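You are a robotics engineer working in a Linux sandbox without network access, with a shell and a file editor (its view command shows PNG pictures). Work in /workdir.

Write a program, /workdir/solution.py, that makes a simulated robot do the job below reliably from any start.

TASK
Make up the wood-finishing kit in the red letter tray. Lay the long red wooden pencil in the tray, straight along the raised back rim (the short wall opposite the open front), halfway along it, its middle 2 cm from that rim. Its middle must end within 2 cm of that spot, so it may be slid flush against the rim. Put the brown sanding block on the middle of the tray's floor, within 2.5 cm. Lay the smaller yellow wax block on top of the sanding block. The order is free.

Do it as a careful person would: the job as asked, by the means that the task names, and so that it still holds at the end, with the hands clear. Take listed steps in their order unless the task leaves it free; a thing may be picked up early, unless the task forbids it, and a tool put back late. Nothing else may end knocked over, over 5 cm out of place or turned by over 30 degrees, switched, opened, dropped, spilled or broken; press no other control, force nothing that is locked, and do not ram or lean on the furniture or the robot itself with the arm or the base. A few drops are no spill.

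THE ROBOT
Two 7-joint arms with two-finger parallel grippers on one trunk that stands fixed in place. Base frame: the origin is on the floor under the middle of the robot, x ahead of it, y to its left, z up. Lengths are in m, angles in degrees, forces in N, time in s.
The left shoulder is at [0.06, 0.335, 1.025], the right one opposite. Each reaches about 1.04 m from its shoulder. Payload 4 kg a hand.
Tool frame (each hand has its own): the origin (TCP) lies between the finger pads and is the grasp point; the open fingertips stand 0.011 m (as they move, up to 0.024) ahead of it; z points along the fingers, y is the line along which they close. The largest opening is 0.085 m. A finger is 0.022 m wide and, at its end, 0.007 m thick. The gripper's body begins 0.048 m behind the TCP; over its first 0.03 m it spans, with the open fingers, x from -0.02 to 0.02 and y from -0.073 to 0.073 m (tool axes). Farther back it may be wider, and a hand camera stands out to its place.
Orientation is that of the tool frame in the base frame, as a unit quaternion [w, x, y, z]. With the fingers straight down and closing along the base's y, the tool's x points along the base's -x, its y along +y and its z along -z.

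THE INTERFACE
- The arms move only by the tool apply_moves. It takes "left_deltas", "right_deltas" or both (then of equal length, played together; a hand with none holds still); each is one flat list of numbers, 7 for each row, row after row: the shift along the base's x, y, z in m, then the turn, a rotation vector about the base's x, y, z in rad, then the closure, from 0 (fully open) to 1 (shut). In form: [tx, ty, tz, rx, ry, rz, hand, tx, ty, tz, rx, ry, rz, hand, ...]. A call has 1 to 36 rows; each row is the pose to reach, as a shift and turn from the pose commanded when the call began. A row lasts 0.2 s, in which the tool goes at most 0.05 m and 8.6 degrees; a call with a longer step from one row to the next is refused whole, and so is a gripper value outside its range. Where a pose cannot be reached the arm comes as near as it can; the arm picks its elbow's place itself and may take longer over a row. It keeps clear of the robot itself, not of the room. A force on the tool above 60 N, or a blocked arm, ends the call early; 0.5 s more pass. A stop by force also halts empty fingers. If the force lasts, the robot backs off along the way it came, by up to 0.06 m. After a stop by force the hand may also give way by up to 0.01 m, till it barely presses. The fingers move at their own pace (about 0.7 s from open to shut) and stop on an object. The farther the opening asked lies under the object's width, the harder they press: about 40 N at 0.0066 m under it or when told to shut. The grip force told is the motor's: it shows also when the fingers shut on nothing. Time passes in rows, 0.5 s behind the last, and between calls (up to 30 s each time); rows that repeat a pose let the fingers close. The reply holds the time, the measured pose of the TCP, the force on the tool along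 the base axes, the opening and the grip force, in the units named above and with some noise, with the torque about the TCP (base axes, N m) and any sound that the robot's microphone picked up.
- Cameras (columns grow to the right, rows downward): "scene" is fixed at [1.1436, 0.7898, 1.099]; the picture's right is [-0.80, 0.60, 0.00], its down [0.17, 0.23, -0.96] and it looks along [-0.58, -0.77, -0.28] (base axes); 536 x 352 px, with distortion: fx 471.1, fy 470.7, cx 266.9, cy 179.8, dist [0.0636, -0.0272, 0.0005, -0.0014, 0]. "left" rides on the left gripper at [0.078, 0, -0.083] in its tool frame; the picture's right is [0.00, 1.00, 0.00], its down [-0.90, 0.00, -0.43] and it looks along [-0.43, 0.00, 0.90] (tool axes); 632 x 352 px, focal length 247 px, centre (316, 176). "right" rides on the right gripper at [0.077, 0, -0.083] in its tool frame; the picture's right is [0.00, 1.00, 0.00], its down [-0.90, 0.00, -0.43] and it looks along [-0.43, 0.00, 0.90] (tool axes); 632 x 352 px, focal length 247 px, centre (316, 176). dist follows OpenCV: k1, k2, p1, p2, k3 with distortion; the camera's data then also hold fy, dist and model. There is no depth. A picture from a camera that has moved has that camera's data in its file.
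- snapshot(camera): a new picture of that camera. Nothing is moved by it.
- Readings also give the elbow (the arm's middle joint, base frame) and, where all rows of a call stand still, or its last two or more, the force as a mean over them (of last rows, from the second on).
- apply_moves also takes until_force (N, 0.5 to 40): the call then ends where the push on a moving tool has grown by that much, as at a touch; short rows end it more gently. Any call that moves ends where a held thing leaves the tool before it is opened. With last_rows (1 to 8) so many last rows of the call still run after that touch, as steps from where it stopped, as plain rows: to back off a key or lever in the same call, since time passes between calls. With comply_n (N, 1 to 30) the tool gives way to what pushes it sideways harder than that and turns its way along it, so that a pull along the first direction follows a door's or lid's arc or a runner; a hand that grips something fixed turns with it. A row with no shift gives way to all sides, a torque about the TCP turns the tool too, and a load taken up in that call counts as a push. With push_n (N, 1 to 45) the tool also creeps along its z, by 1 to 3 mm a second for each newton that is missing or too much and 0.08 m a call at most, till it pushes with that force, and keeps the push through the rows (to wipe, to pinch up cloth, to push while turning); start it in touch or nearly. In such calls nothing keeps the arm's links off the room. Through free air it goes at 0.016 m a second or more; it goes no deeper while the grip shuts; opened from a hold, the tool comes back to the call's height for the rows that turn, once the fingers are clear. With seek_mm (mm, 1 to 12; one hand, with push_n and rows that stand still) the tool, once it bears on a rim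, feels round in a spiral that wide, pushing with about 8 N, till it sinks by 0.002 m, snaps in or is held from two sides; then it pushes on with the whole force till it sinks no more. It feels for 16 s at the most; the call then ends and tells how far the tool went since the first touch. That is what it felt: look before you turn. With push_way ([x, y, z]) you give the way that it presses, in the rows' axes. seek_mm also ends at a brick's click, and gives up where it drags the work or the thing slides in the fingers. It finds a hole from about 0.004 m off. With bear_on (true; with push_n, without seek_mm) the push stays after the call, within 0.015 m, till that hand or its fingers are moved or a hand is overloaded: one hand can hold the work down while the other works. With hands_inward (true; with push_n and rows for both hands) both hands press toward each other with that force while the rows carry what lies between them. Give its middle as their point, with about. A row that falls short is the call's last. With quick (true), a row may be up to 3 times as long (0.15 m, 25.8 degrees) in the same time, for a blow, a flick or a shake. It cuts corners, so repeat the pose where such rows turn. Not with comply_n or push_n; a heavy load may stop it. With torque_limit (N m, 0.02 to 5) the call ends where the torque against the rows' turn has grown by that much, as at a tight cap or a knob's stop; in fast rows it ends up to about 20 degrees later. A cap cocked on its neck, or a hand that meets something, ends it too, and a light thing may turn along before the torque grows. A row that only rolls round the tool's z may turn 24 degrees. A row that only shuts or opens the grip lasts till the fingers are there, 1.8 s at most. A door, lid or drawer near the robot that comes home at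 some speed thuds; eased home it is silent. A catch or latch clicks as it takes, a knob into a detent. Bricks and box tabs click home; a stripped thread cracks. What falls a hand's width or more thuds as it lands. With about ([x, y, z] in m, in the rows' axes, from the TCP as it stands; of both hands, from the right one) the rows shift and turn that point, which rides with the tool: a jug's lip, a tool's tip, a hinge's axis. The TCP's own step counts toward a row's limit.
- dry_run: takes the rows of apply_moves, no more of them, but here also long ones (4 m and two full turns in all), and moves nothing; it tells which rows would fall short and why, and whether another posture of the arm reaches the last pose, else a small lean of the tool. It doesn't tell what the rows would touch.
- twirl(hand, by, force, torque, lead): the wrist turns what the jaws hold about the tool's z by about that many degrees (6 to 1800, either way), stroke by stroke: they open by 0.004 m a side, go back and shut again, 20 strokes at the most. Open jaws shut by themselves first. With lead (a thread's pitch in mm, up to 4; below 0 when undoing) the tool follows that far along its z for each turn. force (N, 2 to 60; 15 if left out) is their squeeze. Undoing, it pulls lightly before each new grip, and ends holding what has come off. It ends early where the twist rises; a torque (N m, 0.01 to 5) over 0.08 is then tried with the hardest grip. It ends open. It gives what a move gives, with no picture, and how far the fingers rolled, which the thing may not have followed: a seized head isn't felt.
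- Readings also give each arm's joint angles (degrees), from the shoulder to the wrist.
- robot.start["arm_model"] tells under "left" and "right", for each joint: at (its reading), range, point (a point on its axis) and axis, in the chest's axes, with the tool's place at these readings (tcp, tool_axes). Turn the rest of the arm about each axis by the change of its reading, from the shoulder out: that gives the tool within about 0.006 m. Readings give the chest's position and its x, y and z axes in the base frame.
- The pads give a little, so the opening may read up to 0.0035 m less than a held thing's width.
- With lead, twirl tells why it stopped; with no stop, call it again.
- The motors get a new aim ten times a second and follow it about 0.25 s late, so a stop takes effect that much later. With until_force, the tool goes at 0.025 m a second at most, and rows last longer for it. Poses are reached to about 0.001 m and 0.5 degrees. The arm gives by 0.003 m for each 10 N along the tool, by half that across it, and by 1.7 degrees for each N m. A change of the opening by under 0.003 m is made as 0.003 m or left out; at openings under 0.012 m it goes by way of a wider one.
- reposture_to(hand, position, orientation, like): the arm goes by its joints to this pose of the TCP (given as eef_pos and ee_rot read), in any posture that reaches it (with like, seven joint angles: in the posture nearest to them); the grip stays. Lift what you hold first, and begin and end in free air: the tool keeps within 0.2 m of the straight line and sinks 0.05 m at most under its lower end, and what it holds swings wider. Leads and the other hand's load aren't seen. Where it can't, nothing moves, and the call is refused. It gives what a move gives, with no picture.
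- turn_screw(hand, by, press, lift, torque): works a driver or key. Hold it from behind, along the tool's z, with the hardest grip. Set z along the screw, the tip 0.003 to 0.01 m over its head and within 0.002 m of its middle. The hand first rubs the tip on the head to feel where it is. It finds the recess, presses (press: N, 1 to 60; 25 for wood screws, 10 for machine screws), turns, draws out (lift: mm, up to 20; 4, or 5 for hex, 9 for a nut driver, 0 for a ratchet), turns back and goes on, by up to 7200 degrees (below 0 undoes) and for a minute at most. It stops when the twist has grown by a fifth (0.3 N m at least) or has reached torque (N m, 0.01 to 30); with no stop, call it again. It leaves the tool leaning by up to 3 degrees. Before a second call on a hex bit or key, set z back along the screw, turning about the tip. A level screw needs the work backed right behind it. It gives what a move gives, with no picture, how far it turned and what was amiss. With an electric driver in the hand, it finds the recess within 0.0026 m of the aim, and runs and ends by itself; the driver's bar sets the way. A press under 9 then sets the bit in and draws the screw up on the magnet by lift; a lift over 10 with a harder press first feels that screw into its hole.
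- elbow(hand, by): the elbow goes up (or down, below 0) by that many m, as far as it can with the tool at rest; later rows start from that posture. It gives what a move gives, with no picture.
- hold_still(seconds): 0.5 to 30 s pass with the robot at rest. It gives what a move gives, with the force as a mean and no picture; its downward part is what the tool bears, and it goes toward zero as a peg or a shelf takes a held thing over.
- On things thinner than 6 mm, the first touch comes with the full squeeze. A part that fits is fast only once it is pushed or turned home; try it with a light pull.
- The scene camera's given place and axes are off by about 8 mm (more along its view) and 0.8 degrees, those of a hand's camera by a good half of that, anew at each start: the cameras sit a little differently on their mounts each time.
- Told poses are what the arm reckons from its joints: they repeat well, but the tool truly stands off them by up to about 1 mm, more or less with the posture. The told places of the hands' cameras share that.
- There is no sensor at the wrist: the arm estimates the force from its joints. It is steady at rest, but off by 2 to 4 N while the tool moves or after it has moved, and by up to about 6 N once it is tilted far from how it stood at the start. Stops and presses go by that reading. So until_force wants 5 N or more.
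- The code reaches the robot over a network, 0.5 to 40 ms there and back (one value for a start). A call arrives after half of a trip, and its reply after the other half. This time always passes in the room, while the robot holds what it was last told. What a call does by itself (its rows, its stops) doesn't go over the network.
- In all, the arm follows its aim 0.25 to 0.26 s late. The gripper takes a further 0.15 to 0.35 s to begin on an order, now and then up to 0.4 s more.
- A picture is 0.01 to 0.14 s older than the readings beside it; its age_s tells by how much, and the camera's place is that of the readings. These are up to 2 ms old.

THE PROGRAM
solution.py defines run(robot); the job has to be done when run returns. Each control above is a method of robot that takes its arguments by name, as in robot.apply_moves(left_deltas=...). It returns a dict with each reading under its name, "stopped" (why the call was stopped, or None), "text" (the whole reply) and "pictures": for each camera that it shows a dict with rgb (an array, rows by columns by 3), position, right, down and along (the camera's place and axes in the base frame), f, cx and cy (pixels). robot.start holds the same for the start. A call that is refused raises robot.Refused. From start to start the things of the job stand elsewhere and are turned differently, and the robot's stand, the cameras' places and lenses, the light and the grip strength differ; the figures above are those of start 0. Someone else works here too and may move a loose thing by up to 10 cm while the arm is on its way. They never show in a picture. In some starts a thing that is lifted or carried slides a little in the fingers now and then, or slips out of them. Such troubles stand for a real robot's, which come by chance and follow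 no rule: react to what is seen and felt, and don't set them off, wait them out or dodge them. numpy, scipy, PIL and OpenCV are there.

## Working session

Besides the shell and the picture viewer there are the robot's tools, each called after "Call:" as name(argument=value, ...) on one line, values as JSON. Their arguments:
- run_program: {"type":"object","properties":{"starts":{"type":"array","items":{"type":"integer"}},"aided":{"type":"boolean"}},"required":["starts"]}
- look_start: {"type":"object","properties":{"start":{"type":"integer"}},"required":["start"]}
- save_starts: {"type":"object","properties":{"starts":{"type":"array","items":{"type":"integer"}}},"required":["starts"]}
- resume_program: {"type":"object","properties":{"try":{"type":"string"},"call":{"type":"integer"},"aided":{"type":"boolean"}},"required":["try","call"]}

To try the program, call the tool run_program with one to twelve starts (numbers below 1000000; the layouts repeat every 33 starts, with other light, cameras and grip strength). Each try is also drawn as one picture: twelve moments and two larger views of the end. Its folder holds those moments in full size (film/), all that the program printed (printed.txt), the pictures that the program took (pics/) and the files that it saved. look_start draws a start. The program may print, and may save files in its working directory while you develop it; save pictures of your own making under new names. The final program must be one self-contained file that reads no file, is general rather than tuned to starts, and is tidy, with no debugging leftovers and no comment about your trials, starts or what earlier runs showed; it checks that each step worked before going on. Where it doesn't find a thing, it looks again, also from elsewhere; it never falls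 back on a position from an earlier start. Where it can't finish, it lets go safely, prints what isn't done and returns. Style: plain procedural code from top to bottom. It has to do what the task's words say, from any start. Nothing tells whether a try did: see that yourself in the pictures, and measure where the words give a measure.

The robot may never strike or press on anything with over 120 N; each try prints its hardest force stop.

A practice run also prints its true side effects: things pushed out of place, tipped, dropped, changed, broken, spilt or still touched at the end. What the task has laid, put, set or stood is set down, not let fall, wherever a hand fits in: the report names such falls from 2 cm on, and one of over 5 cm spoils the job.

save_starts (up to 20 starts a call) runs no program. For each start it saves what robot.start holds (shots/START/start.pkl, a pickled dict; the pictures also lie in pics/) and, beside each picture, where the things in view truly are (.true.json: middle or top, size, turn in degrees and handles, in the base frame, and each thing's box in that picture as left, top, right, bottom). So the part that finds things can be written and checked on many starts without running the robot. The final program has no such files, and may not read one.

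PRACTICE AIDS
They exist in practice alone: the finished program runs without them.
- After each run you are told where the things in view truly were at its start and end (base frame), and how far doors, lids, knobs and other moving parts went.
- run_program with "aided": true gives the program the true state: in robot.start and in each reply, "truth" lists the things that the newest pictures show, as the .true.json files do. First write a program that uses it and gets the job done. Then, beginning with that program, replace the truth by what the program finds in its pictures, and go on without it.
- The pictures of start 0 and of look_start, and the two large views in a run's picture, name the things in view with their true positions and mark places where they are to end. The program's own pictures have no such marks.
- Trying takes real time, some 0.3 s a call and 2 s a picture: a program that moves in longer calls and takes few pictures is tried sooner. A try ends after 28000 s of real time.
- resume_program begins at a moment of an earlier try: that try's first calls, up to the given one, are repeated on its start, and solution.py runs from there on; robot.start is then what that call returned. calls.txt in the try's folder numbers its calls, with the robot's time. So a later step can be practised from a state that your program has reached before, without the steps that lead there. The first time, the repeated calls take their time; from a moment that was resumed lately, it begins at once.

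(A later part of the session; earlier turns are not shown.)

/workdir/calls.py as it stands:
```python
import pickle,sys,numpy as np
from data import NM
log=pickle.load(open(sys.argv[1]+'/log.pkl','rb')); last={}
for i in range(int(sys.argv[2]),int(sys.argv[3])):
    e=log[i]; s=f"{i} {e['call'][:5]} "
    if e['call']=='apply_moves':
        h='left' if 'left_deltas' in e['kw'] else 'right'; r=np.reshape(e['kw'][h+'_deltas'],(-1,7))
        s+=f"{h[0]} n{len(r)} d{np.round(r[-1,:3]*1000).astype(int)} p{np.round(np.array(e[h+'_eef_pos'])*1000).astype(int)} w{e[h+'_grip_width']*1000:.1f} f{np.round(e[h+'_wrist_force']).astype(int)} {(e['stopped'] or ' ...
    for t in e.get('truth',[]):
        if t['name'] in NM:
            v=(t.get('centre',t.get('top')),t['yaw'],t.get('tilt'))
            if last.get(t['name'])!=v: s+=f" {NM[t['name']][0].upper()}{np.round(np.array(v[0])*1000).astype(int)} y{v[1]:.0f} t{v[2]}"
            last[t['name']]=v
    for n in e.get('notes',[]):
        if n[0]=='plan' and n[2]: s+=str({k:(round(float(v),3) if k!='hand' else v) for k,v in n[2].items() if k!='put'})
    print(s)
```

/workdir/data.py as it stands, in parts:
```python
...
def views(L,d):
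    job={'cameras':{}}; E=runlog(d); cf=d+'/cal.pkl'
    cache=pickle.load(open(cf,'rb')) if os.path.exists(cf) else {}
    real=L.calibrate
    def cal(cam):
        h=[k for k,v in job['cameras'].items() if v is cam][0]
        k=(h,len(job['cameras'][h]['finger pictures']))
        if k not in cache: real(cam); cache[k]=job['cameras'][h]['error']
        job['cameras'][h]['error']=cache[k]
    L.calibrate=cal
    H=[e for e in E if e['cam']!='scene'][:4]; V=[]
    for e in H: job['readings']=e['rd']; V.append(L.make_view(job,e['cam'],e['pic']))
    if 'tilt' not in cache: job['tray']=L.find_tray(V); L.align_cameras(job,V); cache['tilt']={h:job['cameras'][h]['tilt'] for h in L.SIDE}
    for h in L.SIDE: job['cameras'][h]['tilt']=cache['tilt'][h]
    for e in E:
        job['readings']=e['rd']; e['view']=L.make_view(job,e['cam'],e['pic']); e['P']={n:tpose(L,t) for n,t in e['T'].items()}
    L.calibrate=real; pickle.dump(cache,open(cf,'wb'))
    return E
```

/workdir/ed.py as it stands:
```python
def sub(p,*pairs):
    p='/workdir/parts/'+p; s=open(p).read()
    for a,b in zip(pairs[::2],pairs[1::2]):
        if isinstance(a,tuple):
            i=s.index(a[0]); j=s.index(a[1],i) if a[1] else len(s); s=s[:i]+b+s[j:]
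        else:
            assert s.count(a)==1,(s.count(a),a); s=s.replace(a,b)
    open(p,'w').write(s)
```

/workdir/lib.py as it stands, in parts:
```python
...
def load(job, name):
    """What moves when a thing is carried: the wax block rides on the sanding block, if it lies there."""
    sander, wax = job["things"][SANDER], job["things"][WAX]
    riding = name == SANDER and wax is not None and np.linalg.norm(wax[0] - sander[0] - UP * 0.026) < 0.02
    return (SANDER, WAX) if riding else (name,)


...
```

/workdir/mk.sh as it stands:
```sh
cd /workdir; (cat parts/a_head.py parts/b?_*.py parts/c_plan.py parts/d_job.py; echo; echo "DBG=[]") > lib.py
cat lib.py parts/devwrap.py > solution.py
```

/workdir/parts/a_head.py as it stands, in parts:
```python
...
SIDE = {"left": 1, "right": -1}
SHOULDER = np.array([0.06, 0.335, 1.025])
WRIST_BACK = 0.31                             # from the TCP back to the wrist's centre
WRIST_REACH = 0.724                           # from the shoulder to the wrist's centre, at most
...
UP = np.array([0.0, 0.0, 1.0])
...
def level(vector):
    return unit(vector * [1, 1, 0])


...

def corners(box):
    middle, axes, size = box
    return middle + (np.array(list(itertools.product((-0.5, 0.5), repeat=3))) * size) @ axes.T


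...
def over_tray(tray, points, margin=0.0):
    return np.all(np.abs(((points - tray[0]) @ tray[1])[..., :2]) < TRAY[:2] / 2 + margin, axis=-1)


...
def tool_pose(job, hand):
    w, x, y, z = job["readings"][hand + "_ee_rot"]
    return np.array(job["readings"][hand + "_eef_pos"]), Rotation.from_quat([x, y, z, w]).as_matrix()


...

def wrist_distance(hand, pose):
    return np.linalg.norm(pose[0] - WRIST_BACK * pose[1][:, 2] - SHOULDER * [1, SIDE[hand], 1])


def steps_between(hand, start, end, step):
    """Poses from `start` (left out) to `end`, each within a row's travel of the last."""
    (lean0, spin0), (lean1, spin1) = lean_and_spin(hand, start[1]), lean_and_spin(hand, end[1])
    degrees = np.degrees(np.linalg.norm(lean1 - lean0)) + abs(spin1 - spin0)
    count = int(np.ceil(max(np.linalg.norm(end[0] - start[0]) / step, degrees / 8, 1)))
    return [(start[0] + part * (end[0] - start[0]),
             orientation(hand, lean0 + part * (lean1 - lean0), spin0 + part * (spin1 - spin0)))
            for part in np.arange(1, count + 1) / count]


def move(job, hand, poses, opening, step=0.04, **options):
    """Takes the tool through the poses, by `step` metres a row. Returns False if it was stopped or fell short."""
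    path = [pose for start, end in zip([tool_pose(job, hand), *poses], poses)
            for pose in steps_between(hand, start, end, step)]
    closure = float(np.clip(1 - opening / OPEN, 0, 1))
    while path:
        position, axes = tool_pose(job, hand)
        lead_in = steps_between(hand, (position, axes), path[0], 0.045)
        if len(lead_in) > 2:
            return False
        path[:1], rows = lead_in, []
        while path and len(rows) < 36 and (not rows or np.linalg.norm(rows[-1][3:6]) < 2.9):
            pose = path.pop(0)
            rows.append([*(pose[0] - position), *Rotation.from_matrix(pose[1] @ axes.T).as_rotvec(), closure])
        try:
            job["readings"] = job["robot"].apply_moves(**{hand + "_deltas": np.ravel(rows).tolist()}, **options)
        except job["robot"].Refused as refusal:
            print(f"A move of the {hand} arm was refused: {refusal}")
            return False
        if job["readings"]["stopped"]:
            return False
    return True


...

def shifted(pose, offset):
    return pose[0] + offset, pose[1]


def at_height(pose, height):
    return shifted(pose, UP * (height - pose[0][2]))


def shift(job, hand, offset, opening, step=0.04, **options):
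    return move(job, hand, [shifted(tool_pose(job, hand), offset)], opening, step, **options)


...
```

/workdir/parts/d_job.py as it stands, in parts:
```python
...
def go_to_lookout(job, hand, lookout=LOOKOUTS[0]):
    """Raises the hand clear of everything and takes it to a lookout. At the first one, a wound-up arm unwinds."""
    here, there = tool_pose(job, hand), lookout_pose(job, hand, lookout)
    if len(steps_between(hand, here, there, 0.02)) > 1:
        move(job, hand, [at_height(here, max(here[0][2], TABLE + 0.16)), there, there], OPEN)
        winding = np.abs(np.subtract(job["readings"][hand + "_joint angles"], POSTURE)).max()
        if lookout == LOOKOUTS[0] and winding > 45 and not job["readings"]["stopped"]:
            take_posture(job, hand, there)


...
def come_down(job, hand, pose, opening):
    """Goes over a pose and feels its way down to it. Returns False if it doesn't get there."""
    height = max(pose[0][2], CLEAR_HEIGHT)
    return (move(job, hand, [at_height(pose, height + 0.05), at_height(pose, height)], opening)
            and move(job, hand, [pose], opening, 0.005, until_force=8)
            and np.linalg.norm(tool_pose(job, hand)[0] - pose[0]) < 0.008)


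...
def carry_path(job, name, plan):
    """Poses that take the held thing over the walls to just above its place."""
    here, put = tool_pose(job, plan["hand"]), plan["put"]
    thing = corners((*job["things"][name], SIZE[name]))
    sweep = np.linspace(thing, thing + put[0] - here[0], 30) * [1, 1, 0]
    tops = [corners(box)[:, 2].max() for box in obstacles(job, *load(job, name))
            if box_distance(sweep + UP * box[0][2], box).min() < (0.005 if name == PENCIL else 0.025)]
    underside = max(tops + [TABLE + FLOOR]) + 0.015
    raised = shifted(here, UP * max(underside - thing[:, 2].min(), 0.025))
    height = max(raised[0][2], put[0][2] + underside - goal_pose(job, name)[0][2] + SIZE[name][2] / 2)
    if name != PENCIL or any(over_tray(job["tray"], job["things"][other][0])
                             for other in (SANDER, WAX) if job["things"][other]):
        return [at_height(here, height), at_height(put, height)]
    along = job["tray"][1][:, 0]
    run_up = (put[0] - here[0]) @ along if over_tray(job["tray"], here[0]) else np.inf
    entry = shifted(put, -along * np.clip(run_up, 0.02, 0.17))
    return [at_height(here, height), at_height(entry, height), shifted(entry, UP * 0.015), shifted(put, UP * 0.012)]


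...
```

Call:
run_program(starts=[100,101,102,103,104,105,106,107,108,109,110,111])

```text
start 100: the program ran to its end; ended at 162 s after 62 calls; force stops 0; side effects: none; picture: runs/021_start100/film.png
truly, at the start (base frame, m): pencil middle [0.51, 0.206, 0.744], turned -90.0 degrees; offcut tray top [0.66, -0.02, 0.744], turned -90.0 degrees; sanding block middle [0.539, -0.247, 0.755], turned -90.0 degrees; beeswax block middle [0.681, 0.308, 0.751], turned -42.0 degrees; letter tray middle [0.66, -0.02, 0.772], turned -90.0 degrees; grey spacer middle [0.788, 0.183, 0.748], turned -90.0 degrees; metal card middle [0.819, 0.141, 0.743], turned -90.0 degrees; metal card middle [0.818, 0.14, 0.74], turned -90.0 degrees; grey spacer middle [0.847, 0.183, 0.748], turned -90.0 degrees
truly, at the end (base frame, m): pencil middle [0.808, -0.018, 0.748], turned -91.0 degrees; offcut tray top [0.661, -0.02, 0.744], turned -90.0 degrees; sanding block middle [0.66, -0.021, 0.759], turned 180.0 degrees; beeswax block middle [0.657, -0.02, 0.785], turned 0.0 degrees; grey spacer middle [0.788, 0.183, 0.748], turned -90.0 degrees; letter tray middle [0.661, -0.02, 0.772], turned -90.0 degrees
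truly, parts that move: amber laser shield slides from 0 (shut) to 165 (open) mm: 165 at the start, 165 to 165 on the way, 165 at the end
pencil: set down
sanding block: set down
wax block: set down
The kit is made up.

start 101: the program ran to its end; ended at 241 s after 102 calls; force stops 0; side effects: none; picture: runs/021_start101/film.png
truly, at the start (base frame, m): pencil middle [0.638, 0.365, 0.744], turned -90.0 degrees; offcut tray top [0.76, -0.02, 0.744], turned -90.0 degrees; sanding block middle [0.577, -0.273, 0.755], turned -90.0 degrees; beeswax block middle [0.721, 0.17, 0.751], turned -94.0 degrees
truly, at the end (base frame, m): pencil middle [0.908, -0.02, 0.748], turned -91.0 degrees; offcut tray top [0.761, -0.02, 0.744], turned -90.0 degrees; sanding block middle [0.761, -0.022, 0.759], turned 180.0 degrees; beeswax block middle [0.76, -0.022, 0.785], turned 180.0 degrees; grey spacer middle [0.888, 0.183, 0.748], turned -90.0 degrees; letter tray middle [0.761, -0.02, 0.772], turned -90.0 degrees
pencil: set down
sanding block: it no longer lies where it was seen
sanding block: it slipped out of the fingers
sanding block: set down
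wax block: it slipped out of the fingers
wax block: set down
The kit is made up.

start 102: the program ran to its end; ended at 196 s after 83 calls; force stops 0; side effects: none; picture: runs/021_start102/film.png
truly, at the start (base frame, m): pencil middle [0.569, 0.261, 0.744], turned -90.0 degrees; offcut tray top [0.71, -0.07, 0.744], turned -90.0 degrees; sanding block middle [0.594, -0.319, 0.755], turned -90.0 degrees; beeswax block middle [0.687, 0.218, 0.751], turned -67.0 degrees; letter tray middle [0.71, -0.07, 0.772], turned -90.0 degrees
truly, at the end (base frame, m): pencil middle [0.86, -0.07, 0.748], turned -90.0 degrees; offcut tray top [0.711, -0.071, 0.744], turned -90.0 degrees; sanding block middle [0.71, -0.07, 0.759], turned -180.0 degrees; beeswax block middle [0.709, -0.07, 0.785], turned 0.0 degrees; grey spacer middle [0.838, 0.133, 0.748], turned -90.0 degrees; letter tray middle [0.711, -0.071, 0.772], turned -90.0 degrees
truly, parts that move: amber laser shield slides from 0 (shut) to 165 (open) mm: 165 at the start, 165 to 165 on the way, 165 at the end
pencil: set down
sanding block: it slipped out of the fingers
sanding block: set down
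wax block: it slipped out of the fingers
wax block: set down
The kit is made up.

start 103: the program ran to its end; ended at 150 s after 65 calls; force stops 0; side effects: none; picture: runs/021_start103/film.png
truly, at the start (base frame, m): pencil middle [0.599, 0.292, 0.744], turned -90.0 degrees; offcut tray top [0.66, 0.03, 0.744], turned -90.0 degrees; sanding block middle [0.575, -0.254, 0.755], turned -90.0 degrees; beeswax block middle [0.528, 0.236, 0.751], turned -168.0 degrees; letter tray middle [0.66, 0.03, 0.772], turned -90.0 degrees
truly, at the end (base frame, m): pencil middle [0.809, 0.028, 0.748], turned -89.0 degrees; offcut tray top [0.661, 0.03, 0.744], turned -90.0 degrees; sanding block middle [0.662, 0.03, 0.759], turned -179.0 degrees; beeswax block middle [0.662, 0.031, 0.785], turned -179.0 degrees; grey spacer middle [0.788, 0.233, 0.748], turned -90.0 degrees; letter tray middle [0.661, 0.03, 0.772], turned -90.0 degrees
truly, parts that move: amber laser shield slides from 0 (shut) to 165 (open) mm: 165 at the start, 165 to 165 on the way, 165 at the end
pencil: set down
sanding block: it slipped out of the fingers
sanding block: set down
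wax block: set down
The kit is made up.

start 104: the program ran to its end; ended at 167 s after 68 calls; force stops 0; side effects: none; picture: runs/021_start104/film.png
truly, at the start (base frame, m): pencil middle [0.698, 0.325, 0.744], turned -90.0 degrees; offcut tray top [0.71, -0.07, 0.744], turned -90.0 degrees; sanding block middle [0.755, -0.359, 0.755], turned -90.0 degrees; beeswax block middle [0.59, 0.238, 0.751], turned -59.0 degrees; letter tray middle [0.71, -0.07, 0.772], turned -90.0 degrees
truly, at the end (base frame, m): pencil middle [0.857, -0.073, 0.748], turned -90.0 degrees; offcut tray top [0.711, -0.07, 0.744], turned -90.0 degrees; sanding block middle [0.711, -0.071, 0.759], turned -180.0 degrees; beeswax block middle [0.713, -0.071, 0.785], turned 0.0 degrees; grey spacer middle [0.838, 0.133, 0.748], turned -90.0 degrees; letter tray middle [0.711, -0.07, 0.772], turned -90.0 degrees
truly, parts that move: amber laser shield slides from 0 (shut) to 165 (open) mm: 165 at the start, 165 to 165 on the way, 165 at the end; laser stop button slides from 0 (shut) to 5 (open) mm: 0 at the start, 0 to 0 on the way, 0 at the end
pencil: set down
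sanding block: set down
wax block: it no longer lies where it was seen
wax block: set down
The kit is made up.

start 105: the program ran to its end; ended at 189 s after 78 calls; force stops 0; side effects: none; picture: runs/021_start105/film.png
truly, at the start (base frame, m): pencil middle [0.567, 0.325, 0.744], turned -90.0 degrees; offcut tray top [0.71, -0.02, 0.744], turned -90.0 degrees; sanding block middle [0.529, -0.288, 0.755], turned -90.0 degrees; beeswax block middle [0.743, 0.366, 0.751], turned 113.0 degrees; letter tray middle [0.71, -0.02, 0.772], turned -90.0 degrees
truly, at the end (base frame, m): pencil middle [0.858, -0.022, 0.748], turned -90.0 degrees; offcut tray top [0.71, -0.02, 0.744], turned -90.0 degrees; sanding block middle [0.711, -0.022, 0.759], turned 180.0 degrees; beeswax block middle [0.709, -0.024, 0.785], turned 180.0 degrees; grey spacer middle [0.838, 0.183, 0.748], turned -90.0 degrees; letter tray middle [0.71, -0.02, 0.772], turned -90.0 degrees
truly, parts that move: amber laser shield slides from 0 (shut) to 165 (open) mm: 165 at the start, 165 to 165 on the way, 165 at the end
pencil: set down
sanding block: it no longer lies where it was seen
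sanding block: it slipped out of the fingers
sanding block: set down
wax block: set down
The kit is made up.

start 106: the program ran to its end; ended at 122 s after 48 calls; force stops 0; side effects: none; picture: runs/021_start106/film.png
truly, at the start (base frame, m): pencil middle [0.609, 0.369, 0.744], turned -90.0 degrees; offcut tray top [0.71, -0.02, 0.744], turned -90.0 degrees; sanding block middle [0.761, -0.291, 0.755], turned -90.0 degrees; beeswax block middle [0.747, 0.22, 0.751], turned 104.0 degrees
truly, at the end (base frame, m): pencil middle [0.858, -0.02, 0.748], turned -91.0 degrees; offcut tray top [0.71, -0.02, 0.744], turned -90.0 degrees; sanding block middle [0.708, -0.02, 0.759], turned -180.0 degrees; beeswax block middle [0.709, -0.023, 0.785], turned -180.0 degrees; grey spacer middle [0.838, 0.183, 0.748], turned -90.0 degrees; letter tray middle [0.71, -0.02, 0.772], turned -90.0 degrees
truly, parts that move: amber laser shield slides from 0 (shut) to 165 (open) mm: 165 at the start, 165 to 165 on the way, 165 at the end; laser stop button slides from 0 (shut) to 5 (open) mm: 0 at the start, 0 to 0 on the way, 0 at the end
pencil: set down
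sanding block: set down
wax block: set down
The kit is made up.

start 107: the program ran to its end; ended at 123 s after 49 calls; force stops 0; side effects: none; picture: runs/021_start107/film.png
truly, at the start (base frame, m): pencil middle [0.629, 0.352, 0.744], turned -90.0 degrees; offcut tray top [0.66, -0.02, 0.744], turned -90.0 degrees; sanding block middle [0.587, -0.234, 0.755], turned -90.0 degrees; beeswax block middle [0.55, 0.331, 0.751], turned -118.0 degrees; letter tray middle [0.66, -0.02, 0.772], turned -90.0 degrees; grey spacer middle [0.788, 0.183, 0.748], turned -90.0 degrees; metal card middle [0.819, 0.141, 0.743], turned -90.0 degrees; grey spacer middle [0.847, 0.183, 0.748], turned -90.0 degrees
truly, at the end (base frame, m): pencil middle [0.808, -0.022, 0.748], turned -90.0 degrees; offcut tray top [0.661, -0.02, 0.744], turned -90.0 degrees; sanding block middle [0.66, -0.021, 0.759], turned 180.0 degrees; beeswax block middle [0.659, -0.021, 0.785], turned 0.0 degrees; grey spacer middle [0.788, 0.183, 0.748], turned -90.0 degrees; letter tray middle [0.661, -0.02, 0.772], turned -90.0 degrees
truly, parts that move: amber laser shield slides from 0 (shut) to 165 (open) mm: 165 at the start, 165 to 165 on the way, 165 at the end
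pencil: set down
sanding block: set down
wax block: set down
The kit is made up.

start 108: the program ran to its end; ended at 294 s after 122 calls; force stops 0; side effects: none; picture: runs/021_start108/film.png
truly, at the start (base frame, m): pencil middle [0.612, 0.411, 0.744], turned -90.0 degrees; offcut tray top [0.71, 0.03, 0.744], turned -90.0 degrees; sanding block middle [0.706, -0.168, 0.755], turned -90.0 degrees; beeswax block middle [0.711, 0.371, 0.751], turned -136.0 degrees; letter tray middle [0.71, 0.03, 0.772], turned -90.0 degrees
truly, at the end (base frame, m): pencil middle [0.857, 0.03, 0.748], turned -90.0 degrees; offcut tray top [0.711, 0.03, 0.744], turned -90.0 degrees; sanding block middle [0.713, 0.029, 0.759], turned -180.0 degrees; beeswax block middle [0.712, 0.03, 0.785], turned 180.0 degrees; grey spacer middle [0.838, 0.233, 0.748], turned -90.0 degrees; letter tray middle [0.711, 0.03, 0.772], turned -90.0 degrees
truly, parts that move: amber laser shield slides from 0 (shut) to 165 (open) mm: 165 at the start, 165 to 165 on the way, 165 at the end
pencil: set down
sanding block: set down
wax block: it slipped out of the fingers
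wax block: it slipped out of the fingers
wax block: it slipped out of the fingers
wax block: it slipped out of the fingers
wax block: set down
The kit is made up.

start 109: the program ran to its end; ended at 116 s after 48 calls; force stops 0; side effects: none; picture: runs/021_start109/film.png
truly, at the start (base frame, m): pencil middle [0.674, 0.385, 0.744], turned -90.0 degrees; offcut tray top [0.71, 0.03, 0.744], turned -90.0 degrees; sanding block middle [0.623, -0.203, 0.755], turned -90.0 degrees; beeswax block middle [0.743, 0.444, 0.751], turned 77.0 degrees; letter tray middle [0.71, 0.03, 0.772], turned -90.0 degrees
truly, at the end (base frame, m): pencil middle [0.858, 0.029, 0.748], turned -90.0 degrees; offcut tray top [0.711, 0.03, 0.744], turned -90.0 degrees; sanding block middle [0.712, 0.028, 0.759], turned -180.0 degrees; beeswax block middle [0.711, 0.029, 0.785], turned -180.0 degrees; grey spacer middle [0.838, 0.234, 0.748], turned -90.0 degrees; letter tray middle [0.711, 0.03, 0.772], turned -90.0 degrees
truly, parts that move: amber laser shield slides from 0 (shut) to 165 (open) mm: 165 at the start, 165 to 165 on the way, 165 at the end
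pencil: set down
sanding block: set down
wax block: set down
The kit is made up.

start 110: the program ran to its end; ended at 1008 s after 332 calls; force stops 0; side effects: offcut tray was pushed out of place; picture: runs/021_start110/film.png
truly, at the start (base frame, m): pencil middle [0.633, 0.236, 0.744], turned -90.0 degrees; offcut tray top [0.735, -0.059, 0.744], turned 88.0 degrees; sanding block middle [0.829, -0.299, 0.755], turned -90.0 degrees; beeswax block middle [0.762, 0.385, 0.751], turned -126.0 degrees; letter tray middle [0.735, -0.059, 0.772], turned 88.0 degrees
truly, at the end (base frame, m): pencil middle [0.625, 0.238, 0.744], turned -95.0 degrees; offcut tray top [0.711, -0.105, 0.744], turned 97.0 degrees; sanding block middle [0.709, -0.105, 0.759], turned -173.0 degrees; beeswax block middle [0.706, -0.103, 0.785], turned -173.0 degrees; letter tray middle [0.711, -0.105, 0.772], turned 97.0 degrees
pencil: it couldn't be carried to its place and was put back
pencil: it couldn't be carried to its place and was put back
pencil: can't be grasped where it lies; slid it
pencil: it couldn't be carried to its place and was put back
pencil: it couldn't be carried to its place and was put back
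pencil: can't be grasped where it lies; slid it
pencil: it couldn't be carried to its place and was put back
pencil: it couldn't be carried to its place and was put back
pencil: can't be grasped where it lies; slid it
pencil: it couldn't be carried to its place and was put back
pencil: it couldn't be carried to its place and was put back
pencil: can't be grasped where it lies; slid it
pencil: it couldn't be carried to its place and was put back
pencil: it couldn't be carried to its place and was put back
sanding block: set down
wax block: set down
Not in place: pencil

start 111: the program ran to its end; ended at 164 s after 67 calls; force stops 0; side effects: none; picture: runs/021_start111/film.png
truly, at the start (base frame, m): pencil middle [0.573, 0.349, 0.744], turned -90.0 degrees; offcut tray top [0.71, 0.03, 0.744], turned -90.0 degrees; sanding block middle [0.685, -0.241, 0.755], turned -90.0 degrees; beeswax block middle [0.74, 0.268, 0.751], turned 118.0 degrees; letter tray middle [0.71, 0.03, 0.772], turned -90.0 degrees
truly, at the end (base frame, m): pencil middle [0.86, 0.029, 0.748], turned -90.0 degrees; offcut tray top [0.711, 0.03, 0.744], turned -90.0 degrees; sanding block middle [0.711, 0.029, 0.759], turned 179.0 degrees; beeswax block middle [0.71, 0.03, 0.785], turned 179.0 degrees; grey spacer middle [0.838, 0.233, 0.748], turned -90.0 degrees; letter tray middle [0.711, 0.03, 0.772], turned -90.0 degrees
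truly, parts that move: amber laser shield slides from 0 (shut) to 165 (open) mm: 165 at the start, 165 to 165 on the way, 165 at the end
pencil: set down
sanding block: set down
wax block: it no longer lies where it was seen
wax block: set down
The kit is made up.
```

```bash
cd /workdir && cp solution.py v1_solution.py; sed -i "s/E=runlog(d); cf/E=[e for e in runlog(d) if e['cam']!='scene']; cf/" data.py; sh mk.sh; echo "MOST_TRIES=1" >> solution.py
```

```text
(no output)
```

Call:
run_program(starts=[110], aided=true)

```text
start 110: the program ran to its end; ended at 129 s after 43 calls; force stops 0; side effects: none; picture: runs/022_start110/film.png
truly, at the start (base frame, m): pencil middle [0.633, 0.236, 0.744], turned -90.0 degrees; offcut tray top [0.735, -0.059, 0.744], turned 88.0 degrees; sanding block middle [0.829, -0.299, 0.755], turned -90.0 degrees; beeswax block middle [0.762, 0.385, 0.751], turned -126.0 degrees; letter tray middle [0.735, -0.059, 0.772], turned 88.0 degrees
truly, at the end (base frame, m): pencil middle [0.633, 0.237, 0.744], turned -92.0 degrees; offcut tray top [0.733, -0.062, 0.744], turned 89.0 degrees; sanding block middle [0.776, -0.27, 0.755], turned -95.0 degrees; beeswax block middle [0.762, 0.385, 0.751], turned -126.0 degrees; letter tray middle [0.733, -0.062, 0.772], turned 89.0 degrees
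Not in place: pencil, sanding block, wax block
```

```bash
cd /workdir && python tr.py runs/022_start110 | cut -c1-200; python calls.py runs/022_start110 6 24 | cut -c1-190; python - <<'E'
import pickle
log=pickle.load(open('/workdir/runs/022_start110/log.pkl','rb'))
print([n for n in log[6]['notes'] if n[0]=='plan'])
for i in range(14,19): print(i,log[i].get('left_joint angles'),log[i]['text'][:400].split('time')[0])
E
```

```text
runs/022_start110
  6 plan l s180 p15 o-30 r0 t0 w32 c11.0
  21 pencil: it couldn't be carried to its place and was put back
  30 survey(22)  T@[733 -62 740] y179 t0
  30 plan r s0 p12 o0 r-12 t4 w85 c6.8
  34 sanding block: it no longer lies where it was seen
  43 survey(35)  S@[  43 -208   15] y-95 t0
  43 Not in place: pencil, sanding block, wax block
  => FAIL P 300 1 S 212 W 655
6 snaps  P[633 236 744] y-90 t0 T[735 -59 744] y88 tNone S[ 829 -299  755] y-90 t0 W[762 385 751] y-126 t0{'spin': 180.0, 'pitch': 15.0, 'offset': -0.03, 'roll': 0.0, 'tip height': 0.001, 'w
7 apply l n18 d[  36   74 -215] p[632 273 854] w31.6 f[ 0 -1  0] 
8 apply l n14 d[  0   0 -68] p[632 273 787] w31.6 f[-1  0  1] 
9 snaps 
10 apply l n5 d[  1   0 -18] p[634 273 769] w31.6 f[-2  0  1] 
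11 apply l n3 d[0 0 0] p[634 273 769] w16.8 f[-2  0  1] 
12 apply l n11 d[  0   0 -20] p[634 273 766] w16.8 f[0 1 2] stopped in row 5 
13 apply l n1 d[0 0 1] p[634 273 767] w16.8 f[0 0 1] 
14 apply l n3 d[0 0 0] p[634 273 767] w7.2 f[0 0 2]  P[633 236 744] y-92 t7
15 apply l n23 d[ -34 -291   18] p[704 116 849] w7.2 f[0 0 0]  P[697  79 827] y-93 t6
16 apply l n36 d[-101 -131  -68] p[672  74 830] w6.8 f[-1 -2  4] stopped in row 14 P[664  37 809] y-92 t8 T[733 -62 744] y89 tNone
17 apply l n13 d[-38 199  20] p[634 274 849] w6.8 f[0 0 0]  P[632 237 826] y-92 t9
18 apply l n36 d[  0   0 -71] p[634 275 776] w6.8 f[0 0 1]  P[633 238 754] y-92 t9
19 apply l n19 d[ -1  -1 -36] p[634 274 767] w6.8 f[-1  1  3] stopped in row 9  P[633 237 744] y-92 t10
20 apply l n3 d[0 0 1] p[634 274 768] w32.0 f[-2  0  2]  P[633 237 744] y-92 t0
21 apply l n8 d[ 0  8 87] p[634 281 855] w32.0 f[0 0 0] 
22 apply l n20 d[-41 -79 215] p[ 592  202 1070] w85.3 f[ 0  1 -1] 
23 snaps 
[('plan', 'pencil', {'spin': 180, 'pitch': 15, 'offset': np.float64(-0.03), 'roll': 0, 'tip height': 0.0005, 'width': np.float64(0.0075), 'cost': np.float64(4.515625), 'hand': 'left', 'opening': np.float64(0.0315), 'put': (array([ 0.59974801, -0.0183121 ,  0.77325934]), array([[ 0.08147856, -0.90593079, -0.41551251],
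       [-0.96867863,  0.02613819, -0.24693826],
       [ 0.23456972,  0.42261826, -0.8754261 ]])), 'tilt': -25}, np.float64(11.023228890134742))]
14 [-16.9, 57.4, -28.2, 77.3, 11.1, 49.2, 84.0] 
15 [10.5, 81.0, -25.6, 1.0, 7.7, 107.6, 74.1] 
16 [10.8, 76.8, -27.5, 16.9, 7.0, 98.8, 69.1] 
17 [-17.5, 51.0, -30.1, 73.5, 9.3, 59.6, 83.3] 
18 [-16.9, 57.0, -28.4, 76.1, 11.1, 51.5, 83.8] 
```

```bash
cd /workdir && python - <<'E'
from ed import sub
sub('a_head.py',
('def shifted(','def shift('),'',
('def wrist_distance','def steps_between'),'''def shoulder_to_wrist(hand, pose):
    return pose[0] - WRIST_BACK * pose[1][:, 2] - SHOULDER * [1, SIDE[hand], 1]


def wrist_distance(hand, pose):
    return np.linalg.norm(shoulder_to_wrist(hand, pose))


def drawn_in(hand, pose):
    """The pose, drawn toward the shoulder if it lies just out of reach."""
    excess = max(0.0, wrist_distance(hand, pose) - WRIST_REACH - 0.004)
    return shifted(pose, -excess * level(shoulder_to_wrist(hand, pose)))


''',
'def corners(box):','''def shifted(pose, offset):
    return pose[0] + offset, pose[1]


def at_height(pose, height):
    return shifted(pose, UP * (height - pose[0][2]))


def corners(box):''',
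'''    path = [pose for start''','''    poses = [drawn_in(hand, pose) for pose in poses]
    path = [pose for start''',
('        lead_in = steps','        while path and len(rows)'),'''        path[:1], rows = steps_between(hand, (position, axes), path[0], 0.045), []
''',
'''        if job["readings"]["stopped"]:
            return False''','''        if job["readings"]["stopped"] or not is_at(job, hand, pose):
            return False''',
'def move(job,','''def is_at(job, hand, pose):
    return len(steps_between(hand, tool_pose(job, hand), pose, 0.01)) == 1


def move(job,''')
sub('d_job.py',
'    if len(steps_between(hand, here, there, 0.02)) > 1:','    if not is_at(job, hand, there):',
'''            and move(job, hand, [pose], opening, 0.005, until_force=8)
            and np.linalg.norm(tool_pose(job, hand)[0] - pose[0]) < 0.008)''','''            and move(job, hand, [pose], opening, 0.005, until_force=8))''',
('    run_up = (put','    return [at_height(here, height), at_height(entry'),
'''    longest = min((put[0] - here[0]) @ along, 0.17) if over_tray(job["tray"], here[0]) else 0.17
    run_ups = [length for length in np.arange(0.02, longest, 0.01)
               if wrist_distance(plan["hand"], shifted(put, -along * length)) < WRIST_REACH]
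    entry = shifted(put, -along * max(run_ups, default=0.02))
''')
E
sh mk.sh; echo "DROPS.update({PENCIL:['any'],SANDER:['any'],WAX:['any']})" >> solution.py; sed -n '/^def steps_between/,/^def take_posture/p' solution.py
```

```text
def steps_between(hand, start, end, step):
    """Poses from `start` (left out) to `end`, each within a row's travel of the last."""
    (lean0, spin0), (lean1, spin1) = lean_and_spin(hand, start[1]), lean_and_spin(hand, end[1])
    degrees = np.degrees(np.linalg.norm(lean1 - lean0)) + abs(spin1 - spin0)
    count = int(np.ceil(max(np.linalg.norm(end[0] - start[0]) / step, degrees / 8, 1)))
    return [(start[0] + part * (end[0] - start[0]),
             orientation(hand, lean0 + part * (lean1 - lean0), spin0 + part * (spin1 - spin0)))
            for part in np.arange(1, count + 1) / count]


def is_at(job, hand, pose):
    return len(steps_between(hand, tool_pose(job, hand), pose, 0.01)) == 1


def move(job, hand, poses, opening, step=0.04, **options):
    """Takes the tool through the poses, by `step` metres a row. Returns False if it was stopped or fell short."""
    poses = [drawn_in(hand, pose) for pose in poses]
    path = [pose for start, end in zip([tool_pose(job, hand), *poses], poses)
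            for pose in steps_between(hand, start, end, step)]
    closure = float(np.clip(1 - opening / OPEN, 0, 1))
    while path:
        position, axes = tool_pose(job, hand)
        path[:1], rows = steps_between(hand, (position, axes), path[0], 0.045), []
        while path and len(rows) < 36 and (not rows or np.linalg.norm(rows[-1][3:6]) < 2.9):
            pose = path.pop(0)
            rows.append([*(pose[0] - position), *Rotation.from_matrix(pose[1] @ axes.T).as_rotvec(), closure])
        try:
            job["readings"] = job["robot"].apply_moves(**{hand + "_deltas": np.ravel(rows).tolist()}, **options)
        except job["robot"].Refused as refusal:
            print(f"A move of the {hand} arm was refused: {refusal}")
            return False
        if job["readings"]["stopped"] or not is_at(job, hand, pose):
            return False
    return True


def take_posture(job, hand, pose):
```

Call:
run_program(starts=[110,143,176,126,122,93], aided=true)

```text
start 110: the program ran to its end; ended at 337 s after 116 calls; force stops 0; side effects: none; picture: runs/023_start110/film.png
truly, at the start (base frame, m): pencil middle [0.633, 0.236, 0.744], turned -90.0 degrees; offcut tray top [0.735, -0.059, 0.744], turned 88.0 degrees; sanding block middle [0.829, -0.299, 0.755], turned -90.0 degrees; beeswax block middle [0.762, 0.385, 0.751], turned -126.0 degrees; letter tray middle [0.735, -0.059, 0.772], turned 88.0 degrees
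truly, at the end (base frame, m): pencil middle [0.578, -0.048, 0.748], turned -92.0 degrees; offcut tray top [0.735, -0.059, 0.744], turned 88.0 degrees; sanding block middle [0.732, -0.059, 0.759], turned 178.0 degrees; beeswax block middle [0.732, -0.057, 0.785], turned 178.0 degrees; letter tray middle [0.735, -0.059, 0.772], turned 88.0 degrees
The kit is made up.

start 143: the program ran to its end; ended at 296 s after 102 calls; force stops 0; side effects: none; picture: runs/023_start143/film.png
truly, at the start (base frame, m): pencil middle [0.633, 0.236, 0.744], turned -90.0 degrees; offcut tray top [0.735, -0.059, 0.744], turned 88.0 degrees; sanding block middle [0.829, -0.299, 0.755], turned -90.0 degrees; beeswax block middle [0.762, 0.385, 0.751], turned -126.0 degrees; letter tray middle [0.735, -0.059, 0.772], turned 88.0 degrees
truly, at the end (base frame, m): pencil middle [0.584, -0.054, 0.748], turned -91.0 degrees; offcut tray top [0.735, -0.059, 0.744], turned 88.0 degrees; sanding block middle [0.733, -0.061, 0.759], turned -2.0 degrees; beeswax block middle [0.734, -0.063, 0.785], turned 178.0 degrees; letter tray middle [0.735, -0.059, 0.772], turned 88.0 degrees
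truly, parts that move: amber laser shield slides from 0 (shut) to 165 (open) mm: 165 at the start, 165 to 165 on the way, 165 at the end
The kit is made up.

start 176: the program ran to its end; ended at 415 s after 143 calls; force stops 0; side effects: pencil was dropped, not set down; pencil was let fall 5 cm into its place; picture: runs/023_start176/film.png
truly, at the start (base frame, m): pencil middle [0.633, 0.236, 0.744], turned -90.0 degrees; offcut tray top [0.735, -0.059, 0.744], turned 88.0 degrees; sanding block middle [0.829, -0.299, 0.755], turned -90.0 degrees; beeswax block middle [0.762, 0.385, 0.751], turned -126.0 degrees; letter tray middle [0.735, -0.059, 0.772], turned 88.0 degrees
truly, at the end (base frame, m): pencil middle [0.58, -0.049, 0.748], turned -92.0 degrees; offcut tray top [0.735, -0.059, 0.744], turned 88.0 degrees; sanding block middle [0.733, -0.06, 0.759], turned 178.0 degrees; beeswax block middle [0.734, -0.061, 0.785], turned 178.0 degrees; letter tray middle [0.735, -0.059, 0.772], turned 88.0 degrees
truly, parts that move: amber laser shield slides from 0 (shut) to 165 (open) mm: 165 at the start, 165 to 165 on the way, 165 at the end
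The kit is made up.

start 126: the program ran to its end; ended at 343 s after 135 calls; force stops 0; side effects: none; picture: runs/023_start126/film.png
truly, at the start (base frame, m): pencil middle [0.657, 0.208, 0.744], turned -90.0 degrees; offcut tray top [0.76, -0.07, 0.744], turned -90.0 degrees; sanding block middle [0.613, -0.287, 0.755], turned -90.0 degrees; beeswax block middle [0.746, 0.358, 0.751], turned 25.0 degrees; grey spacer middle [0.888, 0.134, 0.748], turned -90.0 degrees
truly, at the end (base frame, m): pencil middle [0.907, -0.072, 0.748], turned -90.0 degrees; offcut tray top [0.761, -0.07, 0.744], turned -90.0 degrees; sanding block middle [0.759, -0.071, 0.759], turned 180.0 degrees; beeswax block middle [0.758, -0.07, 0.785], turned 0.0 degrees; grey spacer middle [0.888, 0.134, 0.748], turned -90.0 degrees; letter tray middle [0.761, -0.07, 0.772], turned -90.0 degrees
truly, parts that move: amber laser shield slides from 0 (shut) to 165 (open) mm: 165 at the start, 165 to 165 on the way, 165 at the end
The kit is made up.

start 122: the program ran to its end; ended at 299 s after 120 calls; force stops 0; side effects: none; picture: runs/023_start122/film.png
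truly, at the start (base frame, m): pencil middle [0.606, 0.381, 0.744], turned -90.0 degrees; offcut tray top [0.66, -0.02, 0.744], turned -90.0 degrees; sanding block middle [0.652, -0.304, 0.755], turned -90.0 degrees; beeswax block middle [0.67, 0.156, 0.751], turned 174.0 degrees; grey spacer middle [0.788, 0.183, 0.748], turned -90.0 degrees; letter tray middle [0.66, -0.02, 0.772], turned -90.0 degrees; metal card middle [0.819, 0.141, 0.743], turned -90.0 degrees; metal card middle [0.819, 0.141, 0.742], turned -90.0 degrees; grey spacer middle [0.847, 0.183, 0.748], turned -90.0 degrees
truly, at the end (base frame, m): pencil middle [0.812, -0.02, 0.748], turned -90.0 degrees; offcut tray top [0.661, -0.02, 0.744], turned -90.0 degrees; sanding block middle [0.662, -0.018, 0.759], turned -180.0 degrees; beeswax block middle [0.663, -0.015, 0.785], turned -179.0 degrees; grey spacer middle [0.788, 0.183, 0.748], turned -90.0 degrees; letter tray middle [0.661, -0.02, 0.772], turned -90.0 degrees
truly, parts that move: amber laser shield slides from 0 (shut) to 165 (open) mm: 165 at the start, 165 to 165 on the way, 165 at the end
The kit is made up.

start 93: the program ran to its end; ended at 296 s after 112 calls; force stops 0; side effects: none; picture: runs/023_start93/film.png
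truly, at the start (base frame, m): pencil middle [0.657, 0.208, 0.744], turned -90.0 degrees; offcut tray top [0.76, -0.07, 0.744], turned -90.0 degrees; sanding block middle [0.613, -0.287, 0.755], turned -90.0 degrees; beeswax block middle [0.746, 0.358, 0.751], turned 25.0 degrees; letter tray middle [0.76, -0.07, 0.772], turned -90.0 degrees
truly, at the end (base frame, m): pencil middle [0.904, -0.073, 0.748], turned -90.0 degrees; offcut tray top [0.762, -0.07, 0.744], turned -90.0 degrees; sanding block middle [0.762, -0.071, 0.759], turned -180.0 degrees; beeswax block middle [0.761, -0.072, 0.785], turned 0.0 degrees; grey spacer middle [0.888, 0.133, 0.748], turned -90.0 degrees; letter tray middle [0.762, -0.07, 0.772], turned -90.0 degrees
The kit is made up.
```

```bash
cd /workdir; python tr.py -q runs/023_* | grep -v "TEST DROP\|kit is" | cut -c1-200; cat > short.py <<'E'
import pickle,sys
for d in sys.argv[1:]:
    log=pickle.load(open(d+'/log.pkl','rb'))
    s=[i for i,e in enumerate(log) if 'out of reach' in e['text'] or 'short' in e['text']]; r=[i for i,e in enumerate(log) if e['call']=='reposture_to'][2:]
    if s or r: print(d,'short',s,'repostures',r)
E
python short.py runs/014* runs/015* runs/023*
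```

```text
runs/023_start110
  33 pencil: can't be grasped where it lies; slid it
  => OK P 10 0 S 3 W 2
runs/023_start122
  98 wax block: can't be grasped where it lies; slid it
  => OK P 2 0 S 2 W 3
runs/023_start126
  47 sanding block: it no longer lies where it was seen
  => OK P 4 0 S 2 W 1
runs/023_start143
  => OK P 2 1 S 3 W 2
runs/023_start176
  51 pencil: can't be grasped where it lies; slid it
  84 sanding block: can't be grasped where it lies; slid it
  => OK P 8 0 S 2 W 1
runs/023_start93
  33 pencil: can't be grasped where it lies; slid it
  42 pencil: can't be grasped where it lies; could not slide it
  => OK P 8 0 S 1 W 1
runs/014_start50 short [46] repostures []
runs/014_start55 short [] repostures [38]
runs/015_start58 short [] repostures [92]
runs/015_start59 short [] repostures [38]
runs/015_start60 short [] repostures [41]
runs/015_start62 short [] repostures [60]
runs/015_start89 short [] repostures [38]
```

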